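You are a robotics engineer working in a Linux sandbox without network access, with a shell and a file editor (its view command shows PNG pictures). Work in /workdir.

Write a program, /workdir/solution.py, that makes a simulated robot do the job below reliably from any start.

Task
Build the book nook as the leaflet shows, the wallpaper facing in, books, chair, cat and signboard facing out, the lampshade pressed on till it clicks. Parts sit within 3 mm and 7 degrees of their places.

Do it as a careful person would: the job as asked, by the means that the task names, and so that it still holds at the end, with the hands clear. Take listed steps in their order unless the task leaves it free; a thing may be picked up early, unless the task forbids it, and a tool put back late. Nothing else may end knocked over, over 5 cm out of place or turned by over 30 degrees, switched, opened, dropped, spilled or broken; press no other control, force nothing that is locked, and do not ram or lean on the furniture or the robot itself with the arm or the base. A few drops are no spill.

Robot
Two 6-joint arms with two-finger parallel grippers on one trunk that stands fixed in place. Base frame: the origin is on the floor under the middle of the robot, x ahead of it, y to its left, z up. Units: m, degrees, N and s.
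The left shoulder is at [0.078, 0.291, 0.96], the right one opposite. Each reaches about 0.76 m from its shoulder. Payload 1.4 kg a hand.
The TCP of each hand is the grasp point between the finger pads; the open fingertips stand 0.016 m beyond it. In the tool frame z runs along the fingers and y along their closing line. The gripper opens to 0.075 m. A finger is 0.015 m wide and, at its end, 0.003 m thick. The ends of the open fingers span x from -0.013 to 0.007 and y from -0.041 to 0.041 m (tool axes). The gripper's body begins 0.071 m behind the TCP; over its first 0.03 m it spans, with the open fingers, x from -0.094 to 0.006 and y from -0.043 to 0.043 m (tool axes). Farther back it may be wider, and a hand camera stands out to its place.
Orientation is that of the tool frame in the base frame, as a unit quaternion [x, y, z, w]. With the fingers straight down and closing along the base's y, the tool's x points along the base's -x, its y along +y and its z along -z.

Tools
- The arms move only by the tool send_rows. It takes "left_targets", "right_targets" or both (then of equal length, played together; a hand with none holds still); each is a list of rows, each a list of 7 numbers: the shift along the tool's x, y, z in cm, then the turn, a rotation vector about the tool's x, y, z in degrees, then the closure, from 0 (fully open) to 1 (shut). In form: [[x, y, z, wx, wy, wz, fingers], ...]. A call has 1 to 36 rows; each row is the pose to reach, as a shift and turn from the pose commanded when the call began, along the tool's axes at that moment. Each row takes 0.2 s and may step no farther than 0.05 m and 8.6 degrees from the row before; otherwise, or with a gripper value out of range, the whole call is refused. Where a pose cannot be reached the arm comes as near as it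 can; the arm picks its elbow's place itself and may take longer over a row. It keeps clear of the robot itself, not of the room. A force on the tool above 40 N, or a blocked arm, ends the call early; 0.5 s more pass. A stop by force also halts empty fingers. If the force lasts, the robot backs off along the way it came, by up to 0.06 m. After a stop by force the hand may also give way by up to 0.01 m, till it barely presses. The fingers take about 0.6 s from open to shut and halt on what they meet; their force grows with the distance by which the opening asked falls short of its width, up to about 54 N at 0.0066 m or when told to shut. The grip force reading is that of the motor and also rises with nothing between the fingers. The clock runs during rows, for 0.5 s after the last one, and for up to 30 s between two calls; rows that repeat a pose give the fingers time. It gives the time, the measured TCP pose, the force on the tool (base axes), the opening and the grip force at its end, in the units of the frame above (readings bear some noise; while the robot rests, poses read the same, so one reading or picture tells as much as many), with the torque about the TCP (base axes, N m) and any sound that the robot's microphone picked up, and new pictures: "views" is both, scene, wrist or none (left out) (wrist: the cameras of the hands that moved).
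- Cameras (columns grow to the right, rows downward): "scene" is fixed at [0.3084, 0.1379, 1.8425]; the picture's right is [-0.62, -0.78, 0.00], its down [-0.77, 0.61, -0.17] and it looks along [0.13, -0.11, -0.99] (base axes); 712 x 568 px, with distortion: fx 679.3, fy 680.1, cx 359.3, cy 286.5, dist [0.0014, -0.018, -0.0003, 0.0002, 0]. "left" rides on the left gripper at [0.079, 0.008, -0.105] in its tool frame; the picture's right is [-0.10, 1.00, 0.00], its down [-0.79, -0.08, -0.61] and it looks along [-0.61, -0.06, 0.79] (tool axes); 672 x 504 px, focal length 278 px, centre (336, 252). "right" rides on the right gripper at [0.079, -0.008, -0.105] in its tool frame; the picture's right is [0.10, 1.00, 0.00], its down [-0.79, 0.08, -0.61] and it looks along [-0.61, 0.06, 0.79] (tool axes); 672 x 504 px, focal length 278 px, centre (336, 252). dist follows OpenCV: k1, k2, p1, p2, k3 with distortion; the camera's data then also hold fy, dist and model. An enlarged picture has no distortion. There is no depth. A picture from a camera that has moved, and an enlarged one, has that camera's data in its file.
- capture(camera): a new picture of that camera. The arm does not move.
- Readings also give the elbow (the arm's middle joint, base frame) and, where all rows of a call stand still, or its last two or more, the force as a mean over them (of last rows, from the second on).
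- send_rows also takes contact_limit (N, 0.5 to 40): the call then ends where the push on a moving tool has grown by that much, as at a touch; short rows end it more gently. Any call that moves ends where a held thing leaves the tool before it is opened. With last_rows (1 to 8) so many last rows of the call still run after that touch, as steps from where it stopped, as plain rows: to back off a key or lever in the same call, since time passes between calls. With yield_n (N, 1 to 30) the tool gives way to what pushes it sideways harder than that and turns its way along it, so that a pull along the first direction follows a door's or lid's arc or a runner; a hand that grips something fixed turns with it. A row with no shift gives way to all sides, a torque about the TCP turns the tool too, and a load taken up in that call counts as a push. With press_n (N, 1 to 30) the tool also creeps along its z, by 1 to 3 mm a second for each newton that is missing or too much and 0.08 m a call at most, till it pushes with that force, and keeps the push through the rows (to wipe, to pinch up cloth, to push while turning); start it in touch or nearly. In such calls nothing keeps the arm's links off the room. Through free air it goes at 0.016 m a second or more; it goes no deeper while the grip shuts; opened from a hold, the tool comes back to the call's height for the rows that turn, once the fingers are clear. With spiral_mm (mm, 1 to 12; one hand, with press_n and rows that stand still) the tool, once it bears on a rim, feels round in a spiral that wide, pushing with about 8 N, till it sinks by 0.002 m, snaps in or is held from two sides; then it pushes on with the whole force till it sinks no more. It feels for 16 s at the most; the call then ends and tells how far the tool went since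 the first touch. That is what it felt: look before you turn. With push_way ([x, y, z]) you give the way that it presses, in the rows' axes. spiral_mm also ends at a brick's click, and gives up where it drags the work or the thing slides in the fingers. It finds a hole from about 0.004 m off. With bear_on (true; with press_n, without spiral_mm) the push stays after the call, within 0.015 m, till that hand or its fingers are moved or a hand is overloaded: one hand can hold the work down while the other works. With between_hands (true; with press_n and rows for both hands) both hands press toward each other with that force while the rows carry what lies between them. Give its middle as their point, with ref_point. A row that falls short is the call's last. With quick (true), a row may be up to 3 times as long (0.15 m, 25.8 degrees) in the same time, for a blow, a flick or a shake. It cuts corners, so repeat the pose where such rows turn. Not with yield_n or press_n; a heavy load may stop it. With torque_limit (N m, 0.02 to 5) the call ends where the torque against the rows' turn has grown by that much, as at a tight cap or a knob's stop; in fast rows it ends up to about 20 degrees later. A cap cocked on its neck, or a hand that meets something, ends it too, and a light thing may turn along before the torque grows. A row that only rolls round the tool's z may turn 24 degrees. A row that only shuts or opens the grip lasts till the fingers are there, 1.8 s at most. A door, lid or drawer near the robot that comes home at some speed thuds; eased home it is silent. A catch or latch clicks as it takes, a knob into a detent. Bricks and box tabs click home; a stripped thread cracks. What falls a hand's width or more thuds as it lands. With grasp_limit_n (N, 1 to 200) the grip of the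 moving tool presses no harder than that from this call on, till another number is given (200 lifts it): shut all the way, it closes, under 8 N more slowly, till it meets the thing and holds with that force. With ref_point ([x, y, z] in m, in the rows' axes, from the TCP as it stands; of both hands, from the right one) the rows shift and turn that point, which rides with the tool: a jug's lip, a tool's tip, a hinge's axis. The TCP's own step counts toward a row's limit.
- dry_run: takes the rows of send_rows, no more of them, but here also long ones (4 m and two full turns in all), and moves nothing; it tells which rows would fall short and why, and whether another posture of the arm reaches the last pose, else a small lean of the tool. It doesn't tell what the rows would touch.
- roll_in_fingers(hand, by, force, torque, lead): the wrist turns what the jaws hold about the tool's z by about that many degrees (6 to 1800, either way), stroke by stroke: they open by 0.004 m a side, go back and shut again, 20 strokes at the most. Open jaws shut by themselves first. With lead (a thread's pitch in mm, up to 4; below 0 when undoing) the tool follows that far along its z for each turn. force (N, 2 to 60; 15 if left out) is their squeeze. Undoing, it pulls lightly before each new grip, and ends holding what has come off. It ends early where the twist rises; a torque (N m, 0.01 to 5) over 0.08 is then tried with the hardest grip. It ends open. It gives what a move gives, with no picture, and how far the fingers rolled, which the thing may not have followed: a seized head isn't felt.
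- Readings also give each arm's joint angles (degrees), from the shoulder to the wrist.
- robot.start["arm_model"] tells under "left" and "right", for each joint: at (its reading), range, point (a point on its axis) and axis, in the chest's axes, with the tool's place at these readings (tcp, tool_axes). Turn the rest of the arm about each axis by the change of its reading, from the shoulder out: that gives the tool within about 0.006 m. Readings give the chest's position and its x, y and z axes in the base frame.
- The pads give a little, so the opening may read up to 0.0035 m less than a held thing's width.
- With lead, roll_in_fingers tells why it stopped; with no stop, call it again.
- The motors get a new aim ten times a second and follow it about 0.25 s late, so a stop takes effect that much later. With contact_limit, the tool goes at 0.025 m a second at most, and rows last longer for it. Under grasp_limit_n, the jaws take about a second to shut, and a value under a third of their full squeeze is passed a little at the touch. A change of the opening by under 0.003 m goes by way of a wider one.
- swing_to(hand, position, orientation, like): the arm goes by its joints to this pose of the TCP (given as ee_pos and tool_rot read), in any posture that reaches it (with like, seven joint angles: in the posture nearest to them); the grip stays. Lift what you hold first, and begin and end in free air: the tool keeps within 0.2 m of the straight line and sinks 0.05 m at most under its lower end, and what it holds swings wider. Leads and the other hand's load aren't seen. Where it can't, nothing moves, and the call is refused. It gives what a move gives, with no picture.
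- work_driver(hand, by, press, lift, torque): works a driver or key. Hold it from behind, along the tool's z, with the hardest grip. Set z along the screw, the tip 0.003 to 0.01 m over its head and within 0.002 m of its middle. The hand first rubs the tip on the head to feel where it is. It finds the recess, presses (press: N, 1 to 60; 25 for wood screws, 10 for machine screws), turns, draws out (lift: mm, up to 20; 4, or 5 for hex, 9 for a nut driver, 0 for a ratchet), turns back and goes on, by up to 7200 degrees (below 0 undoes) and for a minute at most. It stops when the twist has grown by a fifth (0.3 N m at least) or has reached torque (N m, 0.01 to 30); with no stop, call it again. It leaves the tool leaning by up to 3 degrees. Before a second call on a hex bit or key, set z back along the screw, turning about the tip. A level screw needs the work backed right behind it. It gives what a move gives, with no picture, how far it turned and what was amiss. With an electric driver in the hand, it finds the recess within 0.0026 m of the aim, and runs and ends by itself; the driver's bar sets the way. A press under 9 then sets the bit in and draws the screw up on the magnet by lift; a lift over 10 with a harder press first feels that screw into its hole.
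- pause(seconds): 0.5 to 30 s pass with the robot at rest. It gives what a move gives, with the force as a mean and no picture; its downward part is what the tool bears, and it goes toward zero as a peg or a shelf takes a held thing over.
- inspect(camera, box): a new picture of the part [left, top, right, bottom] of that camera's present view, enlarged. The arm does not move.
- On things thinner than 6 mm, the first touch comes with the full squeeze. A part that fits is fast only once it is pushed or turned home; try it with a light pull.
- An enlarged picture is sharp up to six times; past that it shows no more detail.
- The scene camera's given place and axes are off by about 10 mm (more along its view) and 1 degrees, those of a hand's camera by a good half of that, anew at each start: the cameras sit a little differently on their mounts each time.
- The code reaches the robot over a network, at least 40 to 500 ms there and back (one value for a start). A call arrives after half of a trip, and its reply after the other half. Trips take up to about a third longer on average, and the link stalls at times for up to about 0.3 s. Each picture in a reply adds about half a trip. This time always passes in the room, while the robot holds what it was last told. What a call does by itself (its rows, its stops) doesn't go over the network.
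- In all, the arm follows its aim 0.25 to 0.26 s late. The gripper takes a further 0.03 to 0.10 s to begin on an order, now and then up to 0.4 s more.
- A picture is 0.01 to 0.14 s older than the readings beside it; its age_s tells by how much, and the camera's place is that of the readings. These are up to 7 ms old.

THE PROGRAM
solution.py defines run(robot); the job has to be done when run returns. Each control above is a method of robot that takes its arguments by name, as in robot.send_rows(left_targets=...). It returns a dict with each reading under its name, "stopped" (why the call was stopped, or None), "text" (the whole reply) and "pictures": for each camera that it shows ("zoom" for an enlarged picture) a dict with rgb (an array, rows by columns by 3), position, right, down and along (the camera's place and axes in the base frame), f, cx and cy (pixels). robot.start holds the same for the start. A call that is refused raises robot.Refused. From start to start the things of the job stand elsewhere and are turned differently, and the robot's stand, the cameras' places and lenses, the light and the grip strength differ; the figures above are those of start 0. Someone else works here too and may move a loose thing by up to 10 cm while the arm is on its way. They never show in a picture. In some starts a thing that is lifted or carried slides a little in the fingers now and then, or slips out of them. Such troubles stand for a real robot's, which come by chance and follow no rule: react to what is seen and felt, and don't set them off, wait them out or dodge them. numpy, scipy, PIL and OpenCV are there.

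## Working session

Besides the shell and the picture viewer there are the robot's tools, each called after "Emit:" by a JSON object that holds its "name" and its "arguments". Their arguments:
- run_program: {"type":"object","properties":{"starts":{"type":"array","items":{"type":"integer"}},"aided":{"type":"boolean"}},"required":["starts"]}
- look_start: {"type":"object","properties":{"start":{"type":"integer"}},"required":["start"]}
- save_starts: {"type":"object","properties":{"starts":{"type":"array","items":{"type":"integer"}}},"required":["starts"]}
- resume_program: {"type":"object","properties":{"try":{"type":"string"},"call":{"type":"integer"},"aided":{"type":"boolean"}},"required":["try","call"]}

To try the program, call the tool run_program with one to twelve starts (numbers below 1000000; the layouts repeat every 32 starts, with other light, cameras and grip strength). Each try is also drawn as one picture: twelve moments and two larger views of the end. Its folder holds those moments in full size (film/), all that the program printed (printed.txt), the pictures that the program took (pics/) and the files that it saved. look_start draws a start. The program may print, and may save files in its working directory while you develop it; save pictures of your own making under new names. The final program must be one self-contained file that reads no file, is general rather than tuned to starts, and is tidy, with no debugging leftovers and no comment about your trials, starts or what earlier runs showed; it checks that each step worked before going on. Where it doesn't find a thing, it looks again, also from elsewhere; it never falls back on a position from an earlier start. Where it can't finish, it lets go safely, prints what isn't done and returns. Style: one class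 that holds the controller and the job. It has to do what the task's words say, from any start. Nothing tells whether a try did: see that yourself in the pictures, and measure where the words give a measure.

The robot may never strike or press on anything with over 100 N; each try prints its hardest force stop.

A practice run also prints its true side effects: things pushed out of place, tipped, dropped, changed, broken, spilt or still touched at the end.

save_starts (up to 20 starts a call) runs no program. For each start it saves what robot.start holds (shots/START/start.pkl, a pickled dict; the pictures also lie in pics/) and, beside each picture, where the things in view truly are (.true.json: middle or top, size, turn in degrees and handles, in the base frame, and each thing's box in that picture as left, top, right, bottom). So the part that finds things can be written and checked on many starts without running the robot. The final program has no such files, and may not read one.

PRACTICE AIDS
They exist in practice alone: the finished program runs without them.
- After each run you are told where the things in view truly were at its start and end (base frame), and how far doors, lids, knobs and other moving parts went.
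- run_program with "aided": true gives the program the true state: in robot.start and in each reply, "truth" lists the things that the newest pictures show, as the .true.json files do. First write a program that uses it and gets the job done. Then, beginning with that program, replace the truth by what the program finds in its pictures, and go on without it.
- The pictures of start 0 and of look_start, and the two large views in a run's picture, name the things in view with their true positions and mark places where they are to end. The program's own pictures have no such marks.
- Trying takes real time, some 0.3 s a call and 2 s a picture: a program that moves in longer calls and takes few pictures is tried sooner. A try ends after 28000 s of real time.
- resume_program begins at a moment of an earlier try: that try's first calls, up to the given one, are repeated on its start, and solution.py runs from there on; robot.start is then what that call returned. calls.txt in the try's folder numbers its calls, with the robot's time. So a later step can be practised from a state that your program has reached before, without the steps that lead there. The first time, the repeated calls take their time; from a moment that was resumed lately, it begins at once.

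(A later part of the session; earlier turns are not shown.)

```bash
cd /workdir; cat src/geom.py src/vision.py
```

```text
import functools
import itertools
import math
from types import SimpleNamespace

import cv2
import numpy as np
from scipy import ndimage
from scipy.spatial import ConvexHull
from scipy.spatial.transform import Rotation

RAD = math.pi / 180
MM = 0.001
UP = np.array([0.0, 0.0, 1.0])


def pose(rotation=None, position=(0, 0, 0)):
    T = np.eye(4)
    if rotation is not None:
        T[:3, :3] = rotation
    T[:3, 3] = position
    return T


def shift(x=0.0, y=0.0, z=0.0):
    return pose(None, (x, y, z))


def turn(axis, angle):
    c, s = math.cos(angle), math.sin(angle)
    i, j = (axis + 1) % 3, (axis + 2) % 3
    T = np.eye(4)
    T[i, i], T[i, j], T[j, i], T[j, j] = c, -s, s, c
    return T


def upright(x, y, z, yaw):
    return shift(x, y, z) @ turn(2, yaw)


def inv(T):
    return pose(T[:3, :3].T, -T[:3, :3].T @ T[:3, 3])


def apply(T, points):
    return np.asarray(points) @ T[:3, :3].T + T[:3, 3]


def from_vector(v):
    """Pose from a shift and a rotation vector."""
    return pose(cv2.Rodrigues(np.array(v[3:6], float))[0], v[:3])


def from_vectors(vectors):
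    poses = np.tile(np.eye(4), (len(vectors), 1, 1))
    poses[:, :3, 3] = vectors[:, :3]
    if vectors.shape[1] > 3:
        poses[:, :3, :3] = Rotation.from_rotvec(vectors[:, 3:]).as_matrix()
    return poses


def to_vector(T):
    return np.r_[T[:3, 3], Rotation.from_matrix(T[:3, :3]).as_rotvec()]


def blend(A, B, s):
    return A @ from_vector(s * to_vector(inv(A) @ B))


def yaw_of(T):
    return math.atan2(T[1, 0], T[0, 0])


def tilt_of(T):
    return math.acos(min(1.0, T[2, 2]))


def wrap(angle):
    return (angle + math.pi) % (2 * math.pi) - math.pi


def is_off(A, B, millimetres, degrees):
    """Whether two poses differ by more than this, seen from above."""
    return math.dist(A[:2, 3], B[:2, 3]) > millimetres * MM or abs(yaw_of(inv(A) @ B)) > degrees * RAD


def unit(v):
    return v / np.maximum(np.linalg.norm(v, axis=-1, keepdims=True), 1e-12)


def tool_pose(position, heading, lean):
    """Fingers down and leaning toward the heading; the closing line stays level."""
    return shift(*position) @ turn(2, heading) @ turn(1, math.pi - lean)


# ---------------------------------------------------------------- solids and pictures

UNKNOWN = (math.nan,) * 3


class Solid:
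    """A convex piece, given by its corners in mm. Its paint is a colour, or a function of place and normal."""

    def __init__(self, corners, paint, outline=True):
        points = np.array(corners, float) * MM
        hull = ConvexHull(points)
        self.points, self.paint = points[hull.vertices], paint
        self.planes = hull.equations[np.unique(np.round(hull.equations, 5) + 0.0, axis=0, return_index=True)[1]]
        self.centre = (points.min(0) + points.max(0)) / 2
        self.radius = np.linalg.norm(points - self.centre, axis=1).max()
        edges = []
        for face, (tri, others) in enumerate(zip(hull.simplices, hull.neighbors)):
            for k, other in enumerate(others):
                n, m = hull.equations[face, :3], hull.equations[other, :3]
                if outline and other > face and n @ m < 0.9999:
                    edges.append([points[tri[k - 1]], points[tri[k - 2]], n, m])
        self.edges = np.array(edges).reshape(-1, 4, 3)

    def colours(self, points, normals):
        return self.paint(points / MM, normals) if callable(self.paint) else self.paint


def box(xs, ys, zs, paint, outline=True):
    return Solid([(x, y, z) for x in xs for y in ys for z in zs], paint, outline)


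def lathe(profile, paint, at=(0, 0), sides=24, outline=True):
    """A convex solid of revolution through the (radius, height) pairs."""
    a = np.arange(sides) * 2 * math.pi / sides
    grow = 2 / (1 + math.cos(math.pi / sides))
    return Solid([(at[0] + grow * r * c, at[1] + grow * r * s, z)
                  for r, z in profile for c, s in zip(np.cos(a), np.sin(a))], paint, outline)


def rectangle(x, y, width, height):
    return np.array([(-1, -1), (1, -1), (1, 1), (-1, 1), (-1, -1)]) * (width / 2, height / 2) + (x, y)


def ellipse(x, y, a, b):
    t = np.linspace(0, 2 * math.pi, 65)
    return np.c_[x + a * np.cos(t), y + b * np.sin(t)]


def marks(lines, axis, level, side):
    """Lines drawn on the face at this level of an axis, which looks to this side, as edges."""
    normal = side * np.eye(3)[axis]
    lines = [np.insert(np.array(line, float), axis, level, axis=1) * MM for line in lines]
    return np.array([[a, b, normal, normal] for line in lines for a, b in zip(line, line[1:])])


class Shape:
    def __init__(self, solids, *drawn):
        self.solids = solids
        self.edges = np.concatenate([s.edges for s in solids] + list(drawn))
        bend = (self.edges[:, 2] * self.edges[:, 3]).sum(1)
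        self.crease = (bend < 0.85) | (bend > 0.99999)
        self.points = np.concatenate([s.points for s in solids])
        self.low, self.high = self.points.min(0), self.points.max(0)
        self.corners = np.array([(x, y, z) for x in (self.low[0], self.high[0]) for y in (self.low[1], self.high[1])
                                 for z in (self.low[2], self.high[2])])
        self.centres = np.array([s.centre for s in solids])
        self.radii = np.array([s.radius for s in solids])


def shape_cloud(shape):
    """Points along the edges of a shape, some 5 mm apart."""
    ends = np.concatenate([solid.edges[:, :2] for solid in shape.solids])
    points = np.concatenate([np.linspace(a, b, int(np.linalg.norm(b - a) / (5 * MM)) + 2) for a, b in ends] + [shape.points])
    return points[np.unique(np.round(points / (4 * MM)), axis=0, return_index=True)[1]]


class Body:
    def __init__(self, shape, at, name=""):
        self.shape, self.pose, self.name = shape, at, name


def cast(eye, rays, bodies, shrink=0.0):
    """Distance, colour and normal of what each ray meets first."""
    depth = np.full(len(rays), np.inf)
    colour, normal = np.full((len(rays), 3), np.nan), np.zeros((len(rays), 3))
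    for body in bodies:
        R = body.pose[:3, :3]
        origin, ways = (eye - body.pose[:3, 3]) @ R, rays @ R
        to = body.shape.centres - origin
        near = (to ** 2).sum(1)[:, None] - (to @ ways.T) ** 2 < body.shape.radii[:, None] ** 2
        for k in np.flatnonzero(near.any(1)):
            solid, i = body.shape.solids[k], np.flatnonzero(near[k])
            slope = ways[i] @ solid.planes[:, :3].T
            t = -(solid.planes[:, :3] @ origin + solid.planes[:, 3] + shrink) / np.where(slope == 0, 1e-12, slope)
            entries = np.where(slope < 0, t, -np.inf)
            face, enter = entries.argmax(1), entries.max(1)
            hit = (enter > 0) & (enter < np.where(slope >= 0, t, np.inf).min(1)) & (enter < depth[i])
            if hit.any():
                i, n = i[hit], solid.planes[face[hit], :3]
                depth[i], normal[i] = enter[hit], n @ R.T
                colour[i] = solid.colours(origin + ways[i] * enter[hit, None], n)
    return depth, colour, normal


def logs(rgb):
    return np.log(np.asarray(rgb, np.float32) + 8)


def chroma(log_rgb):
    return log_rgb[..., ::2] - log_rgb[..., 1:2]


class View:
    """A picture and the pose of its camera (x right, y down, z along the view)."""

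    def __init__(self, picture, at=None, balance=(0, 0, 0)):
        self.rgb = picture["rgb"]
        axes = np.array([picture["right"], picture["down"], picture["along"]]).T
        self.given = pose(Rotation.from_matrix(axes).as_matrix(), picture["position"])
        self.pose = self.given if at is None else at
        self.f = np.array([picture["f"], picture.get("fy", picture["f"])])
        self.centre = np.array([picture["cx"], picture["cy"]]) - 0.5
        self.size = np.array(self.rgb.shape[1::-1])
        self.balance = np.array(balance, np.float32)
        self.smooth = cv2.GaussianBlur(self.rgb.astype(np.float32), (0, 0), 0.6)

    @property
    def eye(self):
        return self.pose[:3, 3]

    def project(self, points):
        c = (points - self.eye) @ self.pose[:3, :3]
        return c[..., :2] / np.maximum(c[..., 2:], 1e-3) * self.f + self.centre

    def rays(self, pixels):
        d = (np.asarray(pixels) - self.centre) / self.f
        return unit(np.concatenate([d, np.ones_like(d[..., :1])], -1)) @ self.pose[:3, :3].T

    def on_level(self, pixels, z):
        rays = self.rays(pixels)
        return self.eye + rays * (z - self.eye[2]) / rays[..., 2:]

    def inside(self, pixels, margin=3):
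        return ((pixels > margin) & (pixels < self.size - 1 - margin)).all(-1)

    def sample(self, pixels):
        p = pixels.astype(np.float32)
        return cv2.remap(self.smooth, p[..., 0], p[..., 1], cv2.INTER_LINEAR, borderMode=cv2.BORDER_REPLICATE)


def visible_edges(view, targets, others, most):
    """Points on the edges that the view should show: place, pixel, image normal and the colours on both sides."""
    ends = []
    for body in targets:
        edges = body.shape.edges
        sight = unit(apply(inv(body.pose), view.eye) - edges[:, 0])
        one, two = (sight * edges[:, 2]).sum(1), (sight * edges[:, 3]).sum(1)
        keep = (one * two < 0) | (body.shape.crease & (np.minimum(one, two) > 0.12))
        ends.append(apply(body.pose, edges[keep, :2]))
    ends = np.concatenate(ends)
    middle = np.maximum((ends.mean(1) - view.eye) @ view.pose[:3, 2], 0.04)
    sight = unit(ends.mean(1) - view.eye)
    length = np.linalg.norm(np.cross(ends[:, 1] - ends[:, 0], sight), axis=1) * view.f[0] / middle
    total = np.cumsum(length)
    s = np.arange(2, total[-1] if len(total) else 0, 4.0)
    k = np.searchsorted(total, s)
    way = ends[k, 1] - ends[k, 0]
    points = ends[k, 1] - way * ((total[k] - s) / length[k])[:, None]
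    keep = np.flatnonzero(view.inside(view.project(points)) & ((points - view.eye) @ view.pose[:3, 2] > 0.03))
    keep = keep[np.linspace(0, len(keep) - 1, min(len(keep), most)).astype(int)]
    points, way = points[keep], unit(way[keep])
    bodies = list(targets) + list(others)
    distance = np.linalg.norm(points - view.eye, axis=1)
    keep = cast(view.eye, unit(points - view.eye), bodies, 0.12 * MM)[0] > distance
    points, way, distance = points[keep], way[keep], distance[keep]
    pixels = view.project(points)
    along = unit(view.project(points + way * 1e-5) - pixels)
    across = along[:, ::-1] * (-1, 1)
    depth, colour, normal = (a.reshape(2, len(points), *a.shape[1:]) for a in cast(
        view.eye, view.rays(np.concatenate([pixels - 2 * across, pixels + 2 * across])), bodies))
    step = 25 * distance / view.f[0]
    same = ((np.nan_to_num(colour[0]) == np.nan_to_num(colour[1])).all(1) & ((normal[0] * normal[1]).sum(1) > 0.9)
            & (np.abs(np.minimum(depth, 9)[0] - np.minimum(depth, 9)[1]) < step))
    keep = ~same & (depth.min(0) > distance - step)
    return points[keep], pixels[keep], across[keep], colour[:, keep]


def edge_candidates(view, pixels, across, colours, reach):
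    """Where, across each expected edge, the picture has steps, and how well each fits the expected colours."""
    s = np.arange(-reach - 4, reach + 5)
    line = pixels[:, None] + across[:, None] * s[:, None]
    along = across[:, None, ::-1] * (1, -1)
    rgb = sum(view.sample(line + along * t) for t in (-2.4, -1.2, 0, 1.2, 2.4)) / 5
    level = logs(rgb) + view.balance
    slope = np.linalg.norm(rgb[:, 4:-2] - rgb[:, 2:-4], axis=2)
    before, at, after = slope[:, :-2], slope[:, 1:-1], slope[:, 2:]
    peak = (at >= before) & (at > after) & view.inside(line[:, 4:-4], 1)
    offset = s[4:-4] + 0.5 * (before - after) / np.minimum(before - 2 * at + after, -1e-6)
    contrast = at / (rgb[:, 4:-4].mean(2) + 40)
    weight = peak * contrast ** 2 / (contrast ** 2 + 0.16 ** 2)
    for seen, wanted in ((level[:, 1:-7], colours[0]), (level[:, 7:-1], colours[1])):
        spread = 0.2 ** 2 + (4 * np.exp(-seen.mean(2))) ** 2
        miss = ((chroma(seen) - chroma(logs(wanted))[:, None]) ** 2).sum(2) / spread
        miss += (np.maximum(np.abs(seen.mean(2) - logs(wanted).mean(1)[:, None]) - 0.6, 0) / 0.35) ** 2
        weight = weight * np.where(np.isnan(miss), 0.7, 0.25 + 0.75 * np.exp(-0.5 * miss))
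    best = np.argsort(-weight, axis=1)[:, :2 + reach // 3]
    weight = np.take_along_axis(weight, best, 1)
    return np.where(weight > 0, np.take_along_axis(offset, best, 1), 1e3), weight


class Fit:
    """Lays bodies that move as one onto the edges in a view. The others stay, and may hide them.

    The unknown is a small shift and turn in the first body's frame, with the covariance expected beforehand.
    Afterwards: motion (base frame), support (share of the plain edges that were found) and count (edge points in sight).
    """

    def __init__(self, view, bodies, covariance, others=()):
        self.view, self.frame, self.bodies, self.others = view, bodies[0].pose, bodies, others
        self.covariance, self.prior = covariance, np.linalg.inv(covariance)
        self.vector = np.zeros(6)
        self.support, self.count, self.evidence, self.plainness = 0.0, 0, np.zeros((6, 6)), None

    @property
    def motion(self):
        return self.frame @ from_vector(self.vector) @ inv(self.frame)

    def gather(self, reach):
        view, motion = self.view, self.motion
        bodies = [Body(body.shape, motion @ body.pose) for body in self.bodies]
        points, pixels, across, colours = visible_edges(view, bodies, self.others, 450 + 50 * len(bodies))
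        self.count = len(points)
        if self.count < 12:
            return None
        contrast = np.square(colours[0] - colours[1]).sum(1) / (colours.mean((0, 2)) + 40) ** 2
        self.plainness = np.nan_to_num(np.maximum(contrast / (contrast + 0.3 ** 2), 0.1), nan=0.7)
        c = (points - view.eye) @ view.pose[:3, :3]
        g = across * view.f / c[:, 2:]
        g = np.c_[g, -(g * c[:, :2]).sum(1) / c[:, 2]] @ view.pose[:3, :3].T
        rows = np.c_[g, np.cross(points - bodies[0].pose[:3, 3], g)] @ np.kron(np.eye(2), self.frame[:3, :3])
        return rows, *edge_candidates(view, pixels, across, colours, reach)

    @staticmethod
    def match(found, step, sigma):
        rows, offsets, weights = found
        return weights * np.exp(-0.5 * ((offsets - (rows @ step)[:, None]) / sigma) ** 2)

    def descend(self, found, step, sigmas):
        rows, offsets, _ = found
        for sigma in sigmas:
            match = self.match(found, step, sigma)
            total = match.sum(1) + 0.08
            trust = min(1.0, 150 / len(rows)) / max(sigma, 0.7) ** 2
            self.evidence = trust * rows.T @ (rows * (match.sum(1) / total)[:, None])
            pull = trust * rows.T @ ((match * offsets).sum(1) / total)
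            step = np.linalg.solve(self.evidence + self.prior, pull - self.prior @ self.vector)
        return step

    def merit(self, found, step, sigma):
        v = self.vector + step
        return 60 * np.log(1 + self.match(found, step, sigma).max(1) / 0.15).mean() - 0.5 * v @ self.prior @ v

    def search(self, reach):
        """Tries the shifts that move the outline by up to so many pixels, and refines the best few."""
        found = self.gather(int(reach * 1.2) + 3)
        if found:
            rows = found[0]
            root = np.linalg.cholesky(self.covariance)
            gain, axes = np.linalg.eigh(root.T @ rows.T @ rows @ root / len(rows))
            axes, gain = root @ axes[:, -3:], np.sqrt(2 * np.maximum(gain[-3:], 1e-9))
            pitch = max(2.0, reach / 7)
            ticks = [np.arange(-n, n + 1) * pitch / g for g in gain for n in [int(min(reach, 3 * g) / pitch)]]
            ticks[0] = ticks[0][np.abs(ticks[0]) * gain[0] < 3.5 * pitch]
            steps = np.stack(np.meshgrid(*ticks), -1).reshape(-1, 3) @ axes.T
            few = [a[::max(1, len(rows) // 150)] for a in found]
            order = list(np.argsort([-self.merit(few, step, 0.8 * pitch) for step in steps]))
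            tried = []
            while order and len(tried) < 5:
                first = steps[order[0]]
                tried.append(self.descend(found, first, np.geomspace(1.2 * pitch, 1.0, 14)))
                order = [k for k in order if np.sqrt(np.mean((few[0] @ (steps[k] - first)) ** 2)) > 1.2 * pitch]
            self.vector = self.vector + max(tried, key=lambda step: self.merit(found, step, 1.2))
        return self.refine()

    def refine(self, rounds=((7, 2.5), (4, 1.2))):
        for reach, sigma in rounds:
            found = self.gather(reach)
            if not found:
                self.support = 0.0
                return self
            step = self.descend(found, np.zeros(6), np.geomspace(sigma, 0.8, 8))
            self.vector = self.vector + step
            self.support = np.average(np.minimum(self.match(found, step, 1.0).max(1) / 0.25, 1), weights=self.plainness)
        return self
```

```bash
cd /workdir; cat src/eyes.py; cat exp/dbg.py; cat mk.sh; ls exp tmp | head -150
```

```text
# ---------------------------------------------------------------- looking

def in_line(eye, targets, bodies):
    """The bodies that may stand before or right behind the targets, seen from the eye."""
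    def cone(body):
        to = apply(body.pose, (body.shape.low + body.shape.high) / 2) - eye
        radius, distance = np.linalg.norm(body.shape.high - body.shape.low) / 2, np.linalg.norm(to)
        return to / distance, math.asin(radius / distance) if radius < distance else math.pi

    cones = [cone(target) for target in targets]
    return [body for body in bodies for other, wide in [cone(body)]
            if any(math.acos(np.clip(way @ other, -1, 1)) < width + wide + 0.02 for way, width in cones)]


def blur_of(view, bodies, covariance):
    """By how many pixels bodies may stand off their expected place, with this uncertainty of the first."""
    root, frame = np.linalg.cholesky(covariance), bodies[0].pose
    corners = np.concatenate([apply(inv(frame) @ body.pose, body.shape.corners) for body in bodies])
    pixels = view.project(apply(frame, corners))
    seen = view.inside(pixels, -150) | ~view.inside(pixels, -150).any()
    shifts = [view.project(apply(frame @ from_vector(0.1 * v), corners)) - pixels for v in root.T]
    return float(np.median(10 * np.sqrt(np.square(shifts).sum((0, 2)))[seen]))


def with_model_error(fit, eye, body):
    """A fit's evidence and pull, weakened by what the drawn shape may differ from the real one."""
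    size = np.linalg.norm(body.shape.high - body.shape.low) / 2
    sight = apply(inv(body.pose), eye)
    error = np.diag(np.r_[np.full(3, 0.1 * MM), np.full(3, 0.12 * MM / size)] ** 2)
    error[:3, :3] += np.outer(sight, sight) * (0.12 * MM / size) ** 2
    weaken = np.linalg.inv(np.eye(6) + fit.evidence @ error)
    return weaken @ fit.evidence, weaken @ (fit.evidence + fit.prior) @ fit.vector


def mat_balance(rgb):
    """What has to be added to a picture's log colours to give the mat its own colour."""
    level, balance = logs(rgb[::3, ::3]).reshape(-1, 3), np.zeros(3)
    for width in (0.15, 0.1, 0.06):
        mat = (np.abs(chroma(level + balance) - chroma(logs(MAT))) < width).all(1) & (level.mean(1) > 4)
        if mat.mean() > 0.02:
            balance = logs(MAT) - np.median(level[mat], 0)
    return balance


def likeness(level, paint, width=0.1, sheens=(0, 20, 50)):
    """How well log colours agree with a paint, lit or shaded, with or without a sheen: from 0 to 1."""
    red, green, blue = np.moveaxis(level, -1, 0)
    bright = (red + green + blue) / 3
    variance = width ** 2 + (3.5 * np.exp(-bright)) ** 2
    misses = [((red - green - r + g) ** 2 + (blue - green - b + g) ** 2) / variance
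              + (np.maximum(np.abs(bright - (r + g + b) / 3 + 0.2) - 0.55, 0) / 0.25) ** 2
              for r, g, b in [logs(np.add(paint, sheen)) for sheen in sheens]]
    return np.exp(-0.5 * np.min(misses, 0))


class Colours:
    """Judges by the colours in a view whether bodies stand at a place. What known bodies cover says nothing."""

    def __init__(self, view, known):
        self.view, self.level = view, logs(view.smooth) + view.balance
        self.mat = likeness(self.level, MAT, 0.055, (0,))
        covered = np.zeros(self.mat.shape, np.uint8)
        for points in [apply(body.pose, solid.points) for body in known for solid in body.shape.solids]:
            if ((points - view.eye) @ view.pose[:3, 2]).max() > 0.02:
                outline = cv2.convexHull(np.int32(np.clip(view.project(points), -2e4, 2e4) + 0.5))
                cv2.fillConvexPoly(covered, outline, 1)
                cv2.polylines(covered, [outline], True, 1, 2)
        self.open = np.pad(1 - covered[1:-1, 1:-1], 1).astype(np.float32)
        self.maps = {}

    def agreement(self, paint):
        """A map that is high where the view has this paint; a paint of -1 is the mat, and of 0 any other."""
        if paint not in self.maps:
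            like = likeness(self.level, paint) if paint[0] > 0 else 0.6
            self.maps[paint] = (self.open * (self.mat if paint[0] < 0 else (1 - self.mat) * like)).ravel()
        return self.maps[paint]

    def cells(self, points, motions):
        """The numbers of the pixels that show each point after each motion."""
        view = self.view
        rows = np.float32((inv(view.pose) @ motions)[:, :3].transpose(1, 0, 2)).reshape(-1, 4)
        *sides, depth = rows.dot(np.float32(np.c_[points, np.ones(len(points))].T)).reshape(3, len(motions), -1)
        column, row = (np.clip(side / np.maximum(depth, 1e-3) * f + centre + 0.5, 0, size - 1).astype(np.int32)
                       for side, f, centre, size in zip(sides, view.f.tolist(), view.centre.tolist(), view.size.tolist()))
        return row * int(view.size[0]) + column

    def template(self, bodies, count):
        """Points on the bodies as the view would show them, with their paints, and on a rim of mat around them."""
        points = np.concatenate([apply(body.pose, body.shape.points) for body in bodies])
        rim = 3 * MM + 0.04 * np.ptp(points, axis=0).max()
        pixels = self.view.project(np.concatenate([points + rim * way for way in np.r_[np.eye(3), -np.eye(3)]]))
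        pixels = np.clip(pixels, -self.view.size, 2 * self.view.size)
        area = max(cv2.contourArea(cv2.convexHull(np.float32(pixels))), 1)
        ticks = [np.arange(a, b + 1, math.sqrt(area / (4 * count))) for a, b in zip(pixels.min(0), pixels.max(0))]
        rays = self.view.rays(np.stack(np.meshgrid(*ticks), -1).reshape(-1, 2))
        depth, paints, _ = cast(self.view.eye, rays, bodies)
        grown = cast(self.view.eye, rays, bodies, -rim)[0]
        inner, random = np.isfinite(depth), np.random.default_rng(0)
        paints, depth = np.where(inner[:, None], np.nan_to_num(paints), -1), np.where(inner, depth, grown)
        some = np.concatenate([random.permutation(np.flatnonzero(k))[:count] for k in (inner, np.isfinite(grown) & ~inner)])
        return self.view.eye + rays[some] * depth[some, None], paints[some]

    def scores(self, bodies, motions=np.eye(4)[None], count=130):
        """For each motion of the bodies: how well the view agrees with them, and the share of them in sight."""
        points, paints = self.template(bodies, count)
        cells, inner = self.cells(points, motions), paints[:, 0] >= 0
        agreed, seen = np.zeros(cells.shape, np.float32), self.open.ravel()[cells]
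        for paint in np.unique(paints, axis=0):
            same = (paints == paint).all(1)
            agreed[:, same] = self.agreement(tuple(paint))[cells[:, same]]
        body, rim = (agreed[:, k].sum(1) / (0.85 * seen[:, k].sum(1) + 0.15 * k.sum() + 1e-6) for k in (inner, ~inner))
        return body * (0.35 + 0.65 * rim), seen[:, inner].sum(1) / max(inner.sum(), 1)

    def align(self, bodies, at, covariance, tries=400, rounds=5):
        """The score and the pose, near this one, at which the view agrees best with bodies given around the origin."""
        random, mean, root = np.random.default_rng(0), np.zeros(6), np.linalg.cholesky(covariance)
        weigh = np.linalg.inv(root).T
        for _ in range(rounds):
            there, vectors = at @ from_vector(mean), mean + random.normal(size=(tries, 6)) @ root.T
            scores = self.scores([Body(body.shape, there @ body.pose) for body in bodies],
                                 at @ from_vectors(vectors) @ inv(there), 150)[0]
            best = np.argsort(0.002 * np.square(vectors @ weigh).sum(1) - scores)[:tries // 16]
            mean, root = vectors[best].mean(0), np.linalg.cholesky(np.cov(vectors[best].T) + 0.2 * root @ root.T)
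        return scores[best].mean(), at @ from_vector(mean)

    def search(self, bodies, symmetry, mat_outline):
        """The likeliest poses on the table, best first, for bodies that are given around the origin."""
        points = np.concatenate([apply(body.pose, body.shape.points) for body in bodies])
        size, z = np.ptp(points, axis=0)[:2], TABLE_Z - points[:, 2].min()
        pitch = 1.5 * MM + 0.05 * size.min()
        places = np.stack(np.meshgrid(np.arange(0.2, 0.85, pitch), np.arange(-0.65, 0.8, pitch), z), -1).reshape(-1, 3)
        places = places[self.view.inside(self.view.project(places)) & (inside(mat_outline, places) > 4 * MM + 0.2 * size.min())]
        if not len(places):
            return []
        core = [(x, y, points[:, 2].mean()) for x, y in itertools.product(np.linspace(-0.24, 0.24, 4) * size.min(), repeat=2)]
        filled = (self.open * (1 - self.mat)).ravel()[self.cells(core, from_vectors(places))].mean(1)
        places, rough, fine = places[filled >= min(0.3, filled.max())], [], []
        middle, step = places.mean(0), 15 * RAD if size.max() < 0.1 else 10 * RAD
        for yaw in np.arange(0, 2 * math.pi / symmetry - 1e-6, step) if symmetry else [0]:
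            there = [Body(body.shape, upright(*middle, yaw) @ body.pose) for body in bodies]
            scores = self.scores(there, from_vectors(places - middle), 50)[0]
            rough += [(scores[k], places[k], yaw) for k in np.argsort(-scores)[:100]]
        deviations = spread(1.5 * pitch / MM, 0.01, 0.01, 12 if symmetry else 0.01)
        while rough and len(fine) < 4:
            _, place, yaw = max(rough, key=lambda entry: entry[0])
            fine.append(self.align(bodies, upright(*place, yaw), np.diag(deviations ** 2)))
            rough = [entry for entry in rough if math.dist(entry[1], place) > 0.7 * size.min()]
        return sorted(fine, key=lambda entry: -entry[0])


def outline_of_mat(view):
    """Corners of the mat, as far as the view shows it."""
    mat = np.uint8(likeness(logs(view.smooth) + view.balance, MAT, 0.06, (0,)) > 0.4)
    _, labels, stats, _ = cv2.connectedComponentsWithStats(cv2.morphologyEx(mat, cv2.MORPH_OPEN, np.ones((5, 5))))
    areas = stats[1:, cv2.CC_STAT_AREA]
    pixels = np.argwhere(np.isin(labels, 1 + np.flatnonzero(areas > 0.08 * areas.max())))[:, ::-1]
    return view.on_level(cv2.convexHull(np.float32(pixels))[:, 0], TABLE_Z)[:, :2]


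def inside(outline, points):
    """How far points lie inside a convex outline, seen from above."""
    planes = ConvexHull(outline).equations
    return -(points[..., :2] @ planes[:, :2].T + planes[:, 2]).max(-1)


def books_in_front(view, shelf):
    """Whether the books are at a shelf's -y, judged by the long side that the view shows."""
    side = np.sign(apply(inv(shelf), view.eye)[1])
    points = np.stack(np.meshgrid(np.linspace(-22, 22, 60), side * 9.95, np.linspace(10, 22, 7)), -1)[0] * MM
    level = logs(view.sample(view.project(apply(shelf, points))))
    pattern = np.median(np.abs(level[3:] - level[:-3]).mean((0, 2)))
    return (pattern > 0.1) == (side < 0)

import time, pickle, sys; SENDS=open('sends.pkl','wb')
LOG=open('log.txt','w'); FITS=open('fits.pkl','wb')
SC=np.array([1e3,1e3,1e3,1/RAD,1/RAD,1/RAD]); J=[None]
def log(*a):
    LOG.write(' '.join(np.array2string(x,precision=1 if np.abs(x).max()>.5 else 2,suppress_small=True,max_line_width=200) if isinstance(x,np.ndarray) else f'{x:.3g}' if isinstance(x,float) else str(x) for x in a)+'\n'); LOG.flush()
NPIC=[0]; NCALL=[0]
CLOCK=[0]; LAST=[None]
def clock(job=None): return round(CLOCK[0])
class Counted:
    def __init__(s,r): s.r=r; s.start=r.start; s.Refused=r.Refused
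    def __getattr__(s,n):
        def f(**k):
            NCALL[0]+=1; r=getattr(s.r,n)(**k); s.last=r
            if 'clock' in r and n!='inspect': CLOCK[0]=r['clock']; LAST[0]=r
            extra=[l for l in r.get('text','').split('\n') if not l.startswith(('left_','right_','left joints','right joints','chest','clock','stops so far','picture','zoom','Picture'))and l.strip()]
            if n!='inspect' and (extra or r.get('stopped')): log('      call',NCALL[0],r.get('stopped'),str(extra)[:300])
            return r
        return f
def patch(name):
    def deco(f):
        old=getattr(BookNook,name); setattr(BookNook,name,lambda *a,**k:f(old,*a,**k))
    return deco
@patch('__init__')
def _(old,self,robot): J[0]=self; old(self,Counted(robot))
@patch('picture')
def _(old,self,eye,*a,**k):
    v=old(self,eye,*a,**k); NPIC[0]+=1; v.n=NPIC[0]; v.call=NCALL[0]; v.drawn={}; return v
def draw(view,name,f):
    if f.count>12:
        view.drawn[name]=visible_edges(view,[Body(b.shape,f.motion@b.pose) for b in f.bodies],f.others,900)[1]
    im=(255*(view.rgb[:,:,::-1]/255)**0.75).astype(np.uint8)
    for i,px in enumerate(view.drawn.values()):
        for u in np.round(px).astype(int): im[u[1],u[0]]=[(255,255,0),(255,0,255),(0,255,255),(0,255,0)][i%4]
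    cv2.imwrite(f'p{view.n:03d}.jpg',im,[1,88])
@patch('fit')
def _(old,self,eye,view,thing,*a,**k):
    t=time.process_time(); f=old(self,eye,view,thing,*a,**k)
    log(f'      fit p{view.n} {eye.side[0]} {thing.name} {f.support:.2f} n{f.count} d',f.vector*SC,'sd',np.sqrt(np.diag(f.covariance))*SC,f'{time.process_time()-t:.1f}s')
    if thing.name not in view.drawn: draw(view,thing.name,f)
    return f
@patch('accept')
def _(old,self,eye,view,thing,f):
    draw(view,thing.name,f); old(self,eye,view,thing,f)
    pickle.dump(dict(n=view.n,call=view.call,name=thing.name,eye=getattr(eye,'side','scene'),cam=eye.camera,pose=thing.pose,held=isinstance(thing.parent,Arm),support=f.support,balance=view.balance,
       hand=(eye.pose,eye.gap) if isinstance(eye,Arm) else None,others=[(b.name,b.pose) for b in f.others if b.name]),FITS); FITS.flush()
def told(name,show):
    @patch(name)
    def _(old,self,*a,**k):
        log(f'{"  "*DEPTH[0]}> {name}',*show(*a),f't{clock()} c{NCALL[0]} cpu{time.process_time():.0f}'); DEPTH[0]+=1
        try: return old(self,*a,**k)
        finally: DEPTH[0]-=1
DEPTH=[0]
def xyz(T): return np.r_[T[:3,3]*1e3,yaw_of(T)/RAD]
for n_,s_ in dict(survey=lambda:(),review=lambda:(),calibrate=lambda a:(a.side,),examine=lambda p:(p.name,),explore=lambda m,v:([t.name for t in m],),
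    take=lambda a,t,k:(a.side,t.name,'lean',LEANS[k%len(LEANS)],'head',t.kind.grips[k].heading,'skew',t.kind.grips[k].skew,xyz(t.pose)),
    mount=lambda a,p:(p.name,'gap',a.gap*1e3,'in hand',to_vector(inv(turn(1,math.pi))@p.relative)*SC),set_down=lambda a,s,c:(xyz(s[0]),len(s)),slide=lambda b,h,g:(b.name,xyz(b.pose),xyz(g)),let_go=lambda a,p:(),right=lambda w:(w.leaning*1e3,)).items(): told(n_,s_)
@patch('recognise')
def _(old,self,eye,view,thing,at):
    r=old(self,eye,view,thing,at); log('    recognise',thing.name,float(r[0]),xyz(r[1])); return r
def miss(job,part):
    M=inv(job.seat(part))@part.pose; M=M@min(part.kind.turns,key=lambda T:abs(yaw_of(M@T))); return to_vector(M)*SC
@patch('look')
def _(old,self,arm,part):
    before=miss(self,part); r=old(self,arm,part); log('    look',f'p{NPIC[0]}',part.name,'before',before,'after',miss(self,part),'' if r else 'UNSEEN'); return r
@patch('watch')
def _(old,self,part):
    before=miss(self,part); old(self,part); log('    WATCH',f'p{NPIC[0]}',part.name,'before',before,'after',miss(self,part))
_books=books_in_front
def books_in_front(view,shelf):
    side = np.sign(apply(inv(shelf), view.eye)[1])
    points = np.stack(np.meshgrid(np.linspace(-22, 22, 60), side * 9.95, np.linspace(10, 22, 7)), -1)[0] * MM
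    level = logs(view.sample(view.project(apply(shelf, points))))
    log('    books p%d'%view.n,float(np.median(np.abs(level[3:] - level[:-3]).mean((0, 2)))),side); return _books(view,shelf)
def save(job,name):
    S=dict(b=(job.belief.blocks,job.belief.mean,job.belief.covariance),n=NPIC[0],calls=NCALL[0],
      things={n:(getattr(t.parent,'name',getattr(t.parent,'side',None)),t.local,t.seated) for n,t in job.things.items()},
      arms=[dict({k:v for k,v in vars(a).items() if k not in('robot','belief','reply','lens','load')},load=a.load.name if a.load else None) for a in job.arms],
      scene=(job.scene.lens.given,job.scene.balance),extra={k:v for k,v in vars(job).items() if k not in('robot','belief','arms','scene','things','floor','parts','rack','lost','ghosts')},
      layout=dict(mat=job.mat,poses={t.name:t.pose for t in job.things.values() if t.known}))
    pickle.dump(S,open(name,'wb'))
def load(job,name):
    S=pickle.load(open(name,'rb')); job.belief.blocks,job.belief.mean,job.belief.covariance=S['b']; NPIC[0]=S['n']; NCALL[0]=S['calls']; par=dict(job.things,**{a.side:a for a in job.arms})
    for n,(p,l,s) in S['things'].items(): t=job.things[n]; t.parent=par.get(p); t.local=l; t.seated=s
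    for a,d in zip(job.arms,S['arms']): vars(a).update(d); a.load=job.things.get(a.load)
    job.scene.lens.given,job.scene.balance=S['scene']; vars(job).update(S['extra'])
@patch('step')
def _(old,self):
    save(self,f's{NCALL[0]:04d}.pkl'); return old(self)
def calib(job):
    for arm in job.arms:
        b=job.belief[arm.side+' joints']; log(arm.side,'offsets',b[:6]/RAD,'sag',b[6:9]*100,'backlash',b[9:12]/RAD,'eye',job.belief[arm.side+' eye']*SC,'lag',arm.lag/RAD,'fric',arm.friction/RAD)
@patch('send')
def _(old,job,self,aims,*a,**k):
    q0,a0,lag,fr=self.angles,self.solve(self.aim)[0],self.lag,self.friction
    try: old(job,self,aims,*a,**k)
    finally:
        pickle.dump(dict(side=self.side,call=NCALL[0],q0=q0,a0=a0,aims=self.solve(np.array(aims))[0],q=self.angles,lag=lag,fr=fr,load=getattr(self.load,'name',None),by=sys._getframe(3).f_code.co_name,F=LAST[0][self.side+'_force'],coarse=self.own_angles(LAST[0][self.side+'_joint angles']),gap=self.gap),SENDS); SENDS.flush()
_tr=Trouble.__init__
def _t(self,text,lost=None): log('!! TROUBLE',text,f't{clock()} c{NCALL[0]} p{NPIC[0]}'); _tr(self,text,lost)
Trouble.__init__=_t
@patch('get_to_know')
def _(old,self):
    old(self); log('get_to_know ok'); calib(self); save(self,'end.pkl')
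@patch('approve')
def _(old,self,arm,part):
    try: old(self,arm,part)
    finally:
        if part.known: log('    APPROVE',f'p{NPIC[0]}',part.name,part.seated,miss(self,part))
_run=run
def run(robot):
    import traceback
    try: _run(robot)
    except Exception: log('Traceback',traceback.format_exc()[-700:]); print(traceback.format_exc()[-80:])
    job=J[0]; save(job,'last.pkl'); log('END',f't{clock()} c{NCALL[0]} p{NPIC[0]} cpu{time.process_time():.0f}',[p.name for p in job.parts if not p.seated]); print('seated',sum(p.seated for p in job.parts))
#!/bin/bash
cat src/geom.py src/vision.py src/kit.py src/belief.py src/arm.py $(ls src/room.py src/eyes.py src/plan.py src/job.py 2>/dev/null) $(for e in "$@"; do echo exp/$e.py; done) > solution.py; python3 -m py_compile solution.py; date
exp:
dbg.py
e10.py
e11.py
e12.py
e13.py
e14.py
e15.py
e2.py
e3.py
e4.py
e5.py
e6.py
e7.py
e8.py
e9.py
kin.py
par.py
res.py

tmp:
a.png
a32.png
a36.png
a40.png
a41.png
b.png
b1.py
b2.py
b3.py
b4.py
b5.py
b6.py
b7.py
b8.py
bench.py
bench_018_start32.pkl
bench_018_start33.pkl
bench_018_start36.pkl
bench_018_start38.pkl
bench_018_start41.pkl
bench_018_start43.pkl
bench_025_start33.pkl
bench_025_start43.pkl
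cal.pkl
cal.py
cal10.txt
crop.py
d2.py
d3.py
d33.txt
d37.txt
d4.py
dry.py
e.py
e1.py
e2.py
e3.py
e4.py
e4b.py
ed.py
f.py
g.py
k.py
kfit.py
l.sh
lay32.pkl
lay33.pkl
lay34.pkl
lay35.pkl
lay36.pkl
lay37.pkl
lay38.pkl
lay39.pkl
lay40.pkl
lay41.pkl
lay42.pkl
lay43.pkl
leaf.png
lib.py
m.jpg
m.py
m0.png
m1.png
mont.py
new.py
o.txt
p.py
parts_old.py
pkg.sh
q1.py
q10.py
q11.py
q12.py
q13.py
q14.py
q2.py
q3.py
q4.py
q5.py
q6.py
q7.py
q8.py
q9.py
q9.txt
r1.py
r2.py
r3.py
rect.py
sd.py
sd2.py
sd3.py
sd4.py
sd5.py
sd6.py
st.py
stress.py
stress.txt
sum.py
t.py
t1.py
t10.py
t2.py
t3.py
t4.py
t5.py
t6.py
t7.py
t8.py
t9.py
tS1.png
tS11.png
tS14.png
tS15.png
tS2.png
tS24.png
tS36.png
tS37.png
top.py
top.txt
tops.py
v.py
why.py
x.py
```

```bash
cd /workdir; cat tmp/sum.py; cat tmp/l.sh tmp/p.py; grep -n -i "teapot" runs/031_start74/log.txt | head -60; tail -25 runs/031_start74/log.txt
```

```text
# compact summary of runs: python3 tmp/sum.py 018 [starts]
import sys,glob,re
for d in sorted(glob.glob(f'/workdir/runs/{sys.argv[1]}_start*')):
    n=d.split('start')[1]
    if sys.argv[2:] and n not in sys.argv[2:]: continue
    out=[]; L=open(d+'/log.txt').read().split('\n'); looks=0
    for i,l in enumerate(L):
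        s=l.strip()
        if s.startswith('> mount'): looks=0
        if s.startswith('look'): looks+=1
        m=re.search(r' c(\d+)',s); c=m.group(1) if m else ''
        if s.startswith('APPROVE'):
            nm=re.match(r'APPROVE p\d+ (.*?) (True|False)',s); out.append(f'{nm.group(1)[:7]}:{looks}'+('' if nm.group(2)=='True' else ' NOT'+s[nm.end():]))
        elif s.startswith('!!'): out.append('!'+re.sub(r' t\d+','',s[11:]).replace('the ','').replace('; commanded pose is now measured one',''))
        elif s.startswith('WATCH'): out.append('watch')
        elif s.startswith('> right'): out.append('RIGHT')
        elif s.startswith('> slide'): out.append('slide '+s.split()[2]+'@'+c)
        elif s.startswith('> take'): last=s.split()[3]
        elif s.startswith('> set_down'): out.append('stow '+last)
        elif s.startswith('call') and 'heard' in s and 'snap' not in s: out.append('HEARD'+s[4:60])
        elif s.startswith('Traceback'):
            e=[x.strip() for x in L[i:] if x.strip()]; k=next((j for j,x in enumerate(e) if x.startswith('END')),len(e))
            if 'Trouble' not in e[k-1]: out.append('EXC '+' / '.join([x.split(', ')[-1] for x in e[:k] if x.startswith('File')][-3:])+' '+e[k-1][:70])
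        elif s.startswith('END'): out.append(s[:30])
    print(n,' | '.join(out))
#!/bin/bash
# log lines around pictures: tmp/l.sh RUN START P1 P2
awk -v a=$3 -v b=$4 '{if(match($0,/(fit|look) p[0-9]+/)){split(substr($0,RSTART,RLENGTH),x," p");p=x[2]+0} if(p>=a&&p<=b)print}' /workdir/runs/$1_start$2/log.txt | sed 's/^ *//; s/  */ /g; s/\[ /[/g' | cut -c1-${5:-150}
# montage of overlay pictures: python3 tmp/p.py RUN 33/168 36/48 ...
import sys,cv2,numpy as np
run=sys.argv[1]; ims=[]
for a in sys.argv[2:]:
    s,n=a.split('/'); im=cv2.resize(cv2.imread(f'/workdir/runs/{run}_start{s}/p{int(n):03d}.jpg'),(560,420),interpolation=cv2.INTER_AREA); cv2.putText(im,a,(4,16),0,.55,(0,255,255),2); ims.append(im)
c=3 if len(ims)>4 or len(ims)==3 else 2
while len(ims)%c: ims.append(0*ims[0])
cv2.imwrite('/workdir/tmp/a.png',np.vstack([np.hstack(ims[i:i+c]) for i in range(0,len(ims),c)]))
53:      fit p16 s teapot 0.59 n182 d [  2.6   0.1  -0.1  -0.    0.  -31.3] sd [ 3.5  2.7  0.6  0.1  0.1 11.7] 0.0s
54:      fit p16 s teapot 0.50 n159 d [ 2.3 -1.3 -0.1  0.   0.   4. ] sd [ 3.6  2.6  0.6  0.1  0.1 11.7] 0.0s
55:      fit p16 s teapot 0.44 n173 d [ 1.5 -2.3  0.   0.  -0.  -2.2] sd [ 3.2  3.1  0.6  0.1  0.1 11.7] 0.0s
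56:      fit p16 s teapot 0.40 n220 d [ 0.1 -2.5 -0.2  0.   0.  13. ] sd [ 2.7  3.5  0.6  0.1  0.1 11.7] 0.0s
57:      fit p16 s teapot 0.50 n191 d [-1.4 -2.5  0.1  0.  -0.  49. ] sd [ 2.6  3.6  0.6  0.1  0.1 11.7] 0.0s
58:      fit p16 s teapot 0.52 n201 d [-2.5 -1.5  0.1  0.  -0.   6.7] sd [ 3.1  3.2  0.6  0.1  0.1 11.7] 0.0s
59:      fit p16 s teapot 0.52 n195 d [-2.8 -0.   0.1 -0.  -0.  -9.9] sd [ 3.5  2.7  0.6  0.1  0.1 11.7] 0.1s
60:      fit p16 s teapot 0.45 n192 d [-2.4  1.2 -0.   0.  -0.  27.5] sd [ 3.6  2.6  0.6  0.1  0.1 11.7] 0.1s
61:      fit p16 s teapot 0.50 n185 d [-1.4  2.2 -0.1 -0.  -0.  -6. ] sd [ 3.2  3.1  0.6  0.1  0.1 11.7] 0.0s
62:      fit p16 s teapot 0.34 n220 d [ 0.   2.4 -0.2 -0.  -0.  -2.6] sd [ 2.7  3.5  0.6  0.1  0.1 11.7] 0.0s
63:      fit p16 s teapot 0.40 n215 d [ 1.2  2.1 -0.2 -0.  -0.  -5.8] sd [ 2.6  3.6  0.6  0.1  0.1 11.7] 0.0s
64:      fit p16 s teapot 0.62 n191 d [ 2.3  1.2 -0.1 -0.   0.  -3.6] sd [ 3.1  3.2  0.6  0.1  0.1 11.7] 0.0s
65:    recognise teapot 1.22 [ 445.7 -187.7  740.  -177.2]
66:      fit p16 s teapot 0.62 n189 d [-0.02 -0.06 -0.09 -0.02  0.01 -0.1 ] sd [ 3.   3.3  0.6  0.1  0.1 11.7] 0.0s
121:> examine teapot t138 c65 cpu17
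122:      fit p40 l teapot 0.45 n243 d [-1.2  4.8  0.2  0.   0.  -6.3] sd [ 4.1  4.2  1.8  0.2  0.2 11.7] 0.1s
123:      fit p40 l teapot 0.24 n295 d [ -1.3   7.5  -2.5  -0.3   0.  -13.5] sd [ 2.7  5.2  1.8  0.3  0.2 11.7] 0.1s
124:      fit p40 l teapot 0.30 n339 d [ 2.8  0.2  2.4  0.3 -0.1  3.3] sd [ 2.9  5.1  1.8  0.2  0.2 11.7] 0.1s
125:      fit p40 l teapot 0.37 n313 d [ 2.7 -1.   2.3  0.2 -0.2 -2.2] sd [ 4.2  4.1  1.8  0.2  0.2 11.7] 0.1s
126:      fit p40 l teapot 0.43 n288 d [  1.9  -2.3   2.2   0.   -0.3 -17.5] sd [ 5.2  2.7  1.8  0.2  0.3 11.7] 0.1s
127:      fit p40 l teapot 0.48 n286 d [-0.4 -2.7  2.7 -0.1 -0.4 12.3] sd [ 5.1  2.9  1.8  0.2  0.2 11.7] 0.1s
128:      fit p40 l teapot 0.50 n305 d [-0.9 -2.9  2.1 -0.2 -0.1 -4.5] sd [ 4.1  4.2  1.8  0.2  0.2 11.7] 0.1s
129:      fit p40 l teapot 0.46 n305 d [ -2.5  -0.9   2.7  -0.4  -0.1 -38.5] sd [ 2.7  5.2  1.8  0.3  0.2 11.7] 0.1s
130:      fit p40 l teapot 0.35 n298 d [-2.9 -0.5  2.2 -0.2  0.1  9.5] sd [ 2.9  5.1  1.8  0.2  0.2 11.7] 0.1s
131:      fit p40 l teapot 0.41 n254 d [-2.6  1.2  2.3 -0.2  0.2  3.4] sd [ 4.2  4.1  1.8  0.2  0.2 11.7] 0.1s
132:      fit p40 l teapot 0.49 n235 d [ -1.8   2.3   2.2  -0.1   0.2 -12.7] sd [ 5.2  2.7  1.8  0.2  0.3 11.7] 0.1s
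133:      fit p40 l teapot 0.35 n222 d [-6.2  4.  -1.5  0.1 -0.2 13.6] sd [ 5.1  2.9  1.8  0.2  0.2 11.7] 0.1s
134:    recognise teapot 0.971 [ 433.4 -192.2  740.    -1.7]
135:      fit p40 l teapot 0.49 n286 d [-3.4  3.   2.8 -0.2 -0.3 -8.9] sd [ 4.3  4.2  1.8  0.2  0.2 11.7] 0.1s
476:> take right teapot lean 30 head 45 skew 0 [ 429.3 -187.5  740.1  -10.6] t660 c378 cpu45
477:      fit p152 r teapot 0.21 n255 d [ 1.2 -1.7 -0.8 -0.1  0.   1. ] sd [2.  1.8 1.1 0.2 0.2 0.5] 0.0s
478:      fit p152 r teapot 0.40 n237 d [ 1.7 -1.5  0.   0.  -0.  14.4] sd [5.4 5.3 1.1 0.2 0.2 4. ] 0.0s
479:      fit p153 r teapot 0.35 n283 d [ 0.9 -0.6 -0.4 -0.1  0.  -0.1] sd [1.6 1.2 1.  0.1 0.2 0.5] 0.0s
480:      fit p154 r teapot 0.66 n156 d [ 3.3  3.7 -1.3 -0.4  0.3 -0.5] sd [1.8 1.5 1.1 1.  1.1 1. ] 0.0s
481:      fit p154 r teapot 0.56 n246 d [ 3.9  4.5 -1.9 -1.2  1.2 11.9] sd [3.1 2.9 2.7 6.1 6.1 3.2] 0.1s
482:> mount teapot gap 15.2 in hand [ -1.7   0.2 -22.  -12.1  28.8 -44.3] t674 c386 cpu45
488:      fit p155 r teapot 0.62 n88 d [ 0.8  1.  -0.8 -0.1  0.  -0.2] sd [0.5 0.5 0.4 0.5 0.5 0.6] 0.0s
489:      fit p155 r teapot 0.66 n76 d [ 1.3  1.5 -1.2 -1.1  0.9 -1.8] sd [2.5 2.6 2.5 6.  6.  3.1] 0.0s
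490:    look p155 teapot before [-1.4  0.9 22.6  1.  -0.7 -0.1] after [-1.5  1.2 20.3  1.  -0.8 -0.4] 
496:      fit p156 r teapot 0.49 n85 d [ 0.5  0.6 -0.5  0.2  0.   0. ] sd [0.4 0.4 0.3 0.5 0.5 0.5] 0.0s
497:      fit p156 r teapot 0.52 n71 d [ 0.7  1.2 -1.  -1.   2.  -1.2] sd [2.5 2.5 2.5 6.  6.  3. ] 0.0s
498:    look p156 teapot before [-1.7  0.  10.1 -0.3 -1.2  0.2] after [-1.1 -0.   9.2 -0.4 -1.3  0.1] UNSEEN
504:      fit p157 r teapot 0.28 n90 d [ 0.27  0.36 -0.33 -0.06 -0.23 -0.04] sd [0.4 0.5 0.3 0.5 0.5 0.5] 0.0s
505:      fit p157 r teapot 0.33 n82 d [ 0.5  0.8 -0.5  0.   0.3  0. ] sd [2.5 2.5 2.5 6.  6.  3. ] 0.0s
506:    look p157 teapot before [ 1.8 -0.6  5.4  0.  -0.1  0.1] after [ 2.2 -1.3  3.8 -0.  -0.3  0.1] UNSEEN
512:      fit p158 r teapot 0.39 n88 d [ 0.4  0.7 -0.5 -0.  -0.   0.1] sd [0.4 0.5 0.4 0.6 0.6 0.5] 0.0s
513:      fit p158 r teapot 0.43 n73 d [ 1.1  1.6 -1.1  0.5  0.7  0. ] sd [2.5 2.5 2.5 6.  6.  3. ] 0.0s
514:    look p158 teapot before [-0.5 -0.9  8.9 -0.7 -1.2 -0. ] after [ 0.3 -0.5  7.9 -0.8 -1.4 -0.1] UNSEEN
520:      fit p159 r teapot 0.29 n90 d [ 0.33  0.48 -0.39 -0.09 -0.28 -0.04] sd [0.4 0.5 0.4 0.6 0.6 0.5] 0.0s
521:      fit p159 r teapot 0.34 n88 d [ 1.5  1.8 -1.2  0.5 -1.2 -0.5] sd [2.5 2.5 2.5 6.  6.  3. ] 0.0s
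522:    look p159 teapot before [ 2.4  0.3  5.4  0.  -0.1  0. ] after [ 2.8 -0.3  3.9  0.1 -0.3  0. ] UNSEEN
523:    WATCH p159 teapot before [ 2.3 -0.9 18.5  0.1 -0.2  0.1] after [ 2.3 -0.9 18.5  0.1 -0.2  0.1]
529:      fit p160 r teapot 0.39 n87 d [ 0.4  0.7 -0.5 -0.1  0.1 -0.1] sd [0.5 0.5 0.4 0.6 0.6 0.6] 0.0s
530:      fit p160 r teapot 0.42 n83 d [ 1.1  1.5 -1.   0.4  0.2  0.8] sd [2.5 2.5 2.5 6.  6.  3.1] 0.0s
531:    look p160 teapot before [ 0.5 -1.1  9.7 -0.7 -1.4 -0. ] after [ 1.6 -0.8  8.3 -0.7 -1.4 -0.1] UNSEEN
537:      fit p161 r teapot 0.28 n88 d [ 0.4  0.6 -0.5 -0.1 -0.2  0. ] sd [0.5 0.5 0.4 0.7 0.7 0.6] 0.0s
538:      fit p161 r teapot 0.29 n81 d [-1.5 -1.5  1.  -5.1 -2.5 -4.3] sd [2.5 2.5 2.5 6.  6.  3.1] 0.0s
539:    look p161 teapot before [ 1.7  0.2  5.3  0.1  0.2 -0.1] after [ 2.4 -0.5  3.9  0.1  0.1  0. ] UNSEEN
545:      fit p162 r teapot 0.35 n90 d [ 0.21  0.35 -0.3   0.22  0.1   0.03] sd [0.5 0.5 0.4 0.7 0.7 0.6] 0.0s
546:      fit p162 r teapot 0.37 n79 d [-0.4  0.8 -0.3  2.1  2.6 -9.9] sd [2.5 2.6 2.5 6.  6.  3.1] 0.0s
    recognise pot plant 0.441 [449.6  48.9 740.    0. ]
      fit p376 l table leg 0.20 n183 d [ 2.3  1.2 -2.2  0.1  0.1  0. ] sd [4.7 4.5 2.1 0.2 0.2 0.2] 0.0s
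    recognise table leg 0.463 [ 685.6 -108.3  740.     0. ]
      fit p377 l table leg 0.28 n145 d [-12.    8.7   0.2  -0.1   0.   -0. ] sd [5.7 5.1 2.4 0.2 0.2 0.2] 0.0s
    recognise table leg 0.54 [ 756.7 -148.6  740.    -0. ]
      fit p378 l table leg 0.22 n109 d [ 2.9 -2.6  0.8 -0.  -0.1  0. ] sd [4.8 4.7 2.1 0.2 0.2 0.2] 0.0s
    recognise table leg 0.448 [ 695.6 -134.3  740.     0. ]
      fit p379 l table leg 0.20 n96 d [10.8 -3.9  0.6 -0.  -0.   0. ] sd [5.8 5.2 2.4 0.2 0.2 0.2] 0.0s
    recognise table leg 0.443 [ 786.7 -168.6  740.     0. ]
!! TROUBLE the red shelf cannot be found t1185 c812 p379
> review t1192 c813 cpu137
Traceback  one in group], NEARBY)
                                                                           ^^^^^^^^
  File "solution.py", line 759, in body
    return Body(self.shape, self.pose, self.name)
                            ^^^^^^^^^
  File "solution.py", line 755, in pose
    return self.parent.pose @ self.relative if self.parent else self.relative
                              ^^^^^^^^^^^^^
  File "solution.py", line 751, in relative
    return self.local @ from_vector(self.belief[self.name])
           ~~~~~~~~~~~^~~~~~~~~~~~~~~~~~~~~~~~~~~~~~~~~~~~~
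ValueError: matmul: Input operand 0 does not have enough dimensions (has 0, gufunc core with signature (n?,k),(k,m?)->(n?,m?) requires 1)

END t1198 c815 p380 cpu137 ['teapot', 'railing', 'cat', 'window wall', 'picture wall', 'clock wall', 'back beam', 'front beam', 'signboard']
```

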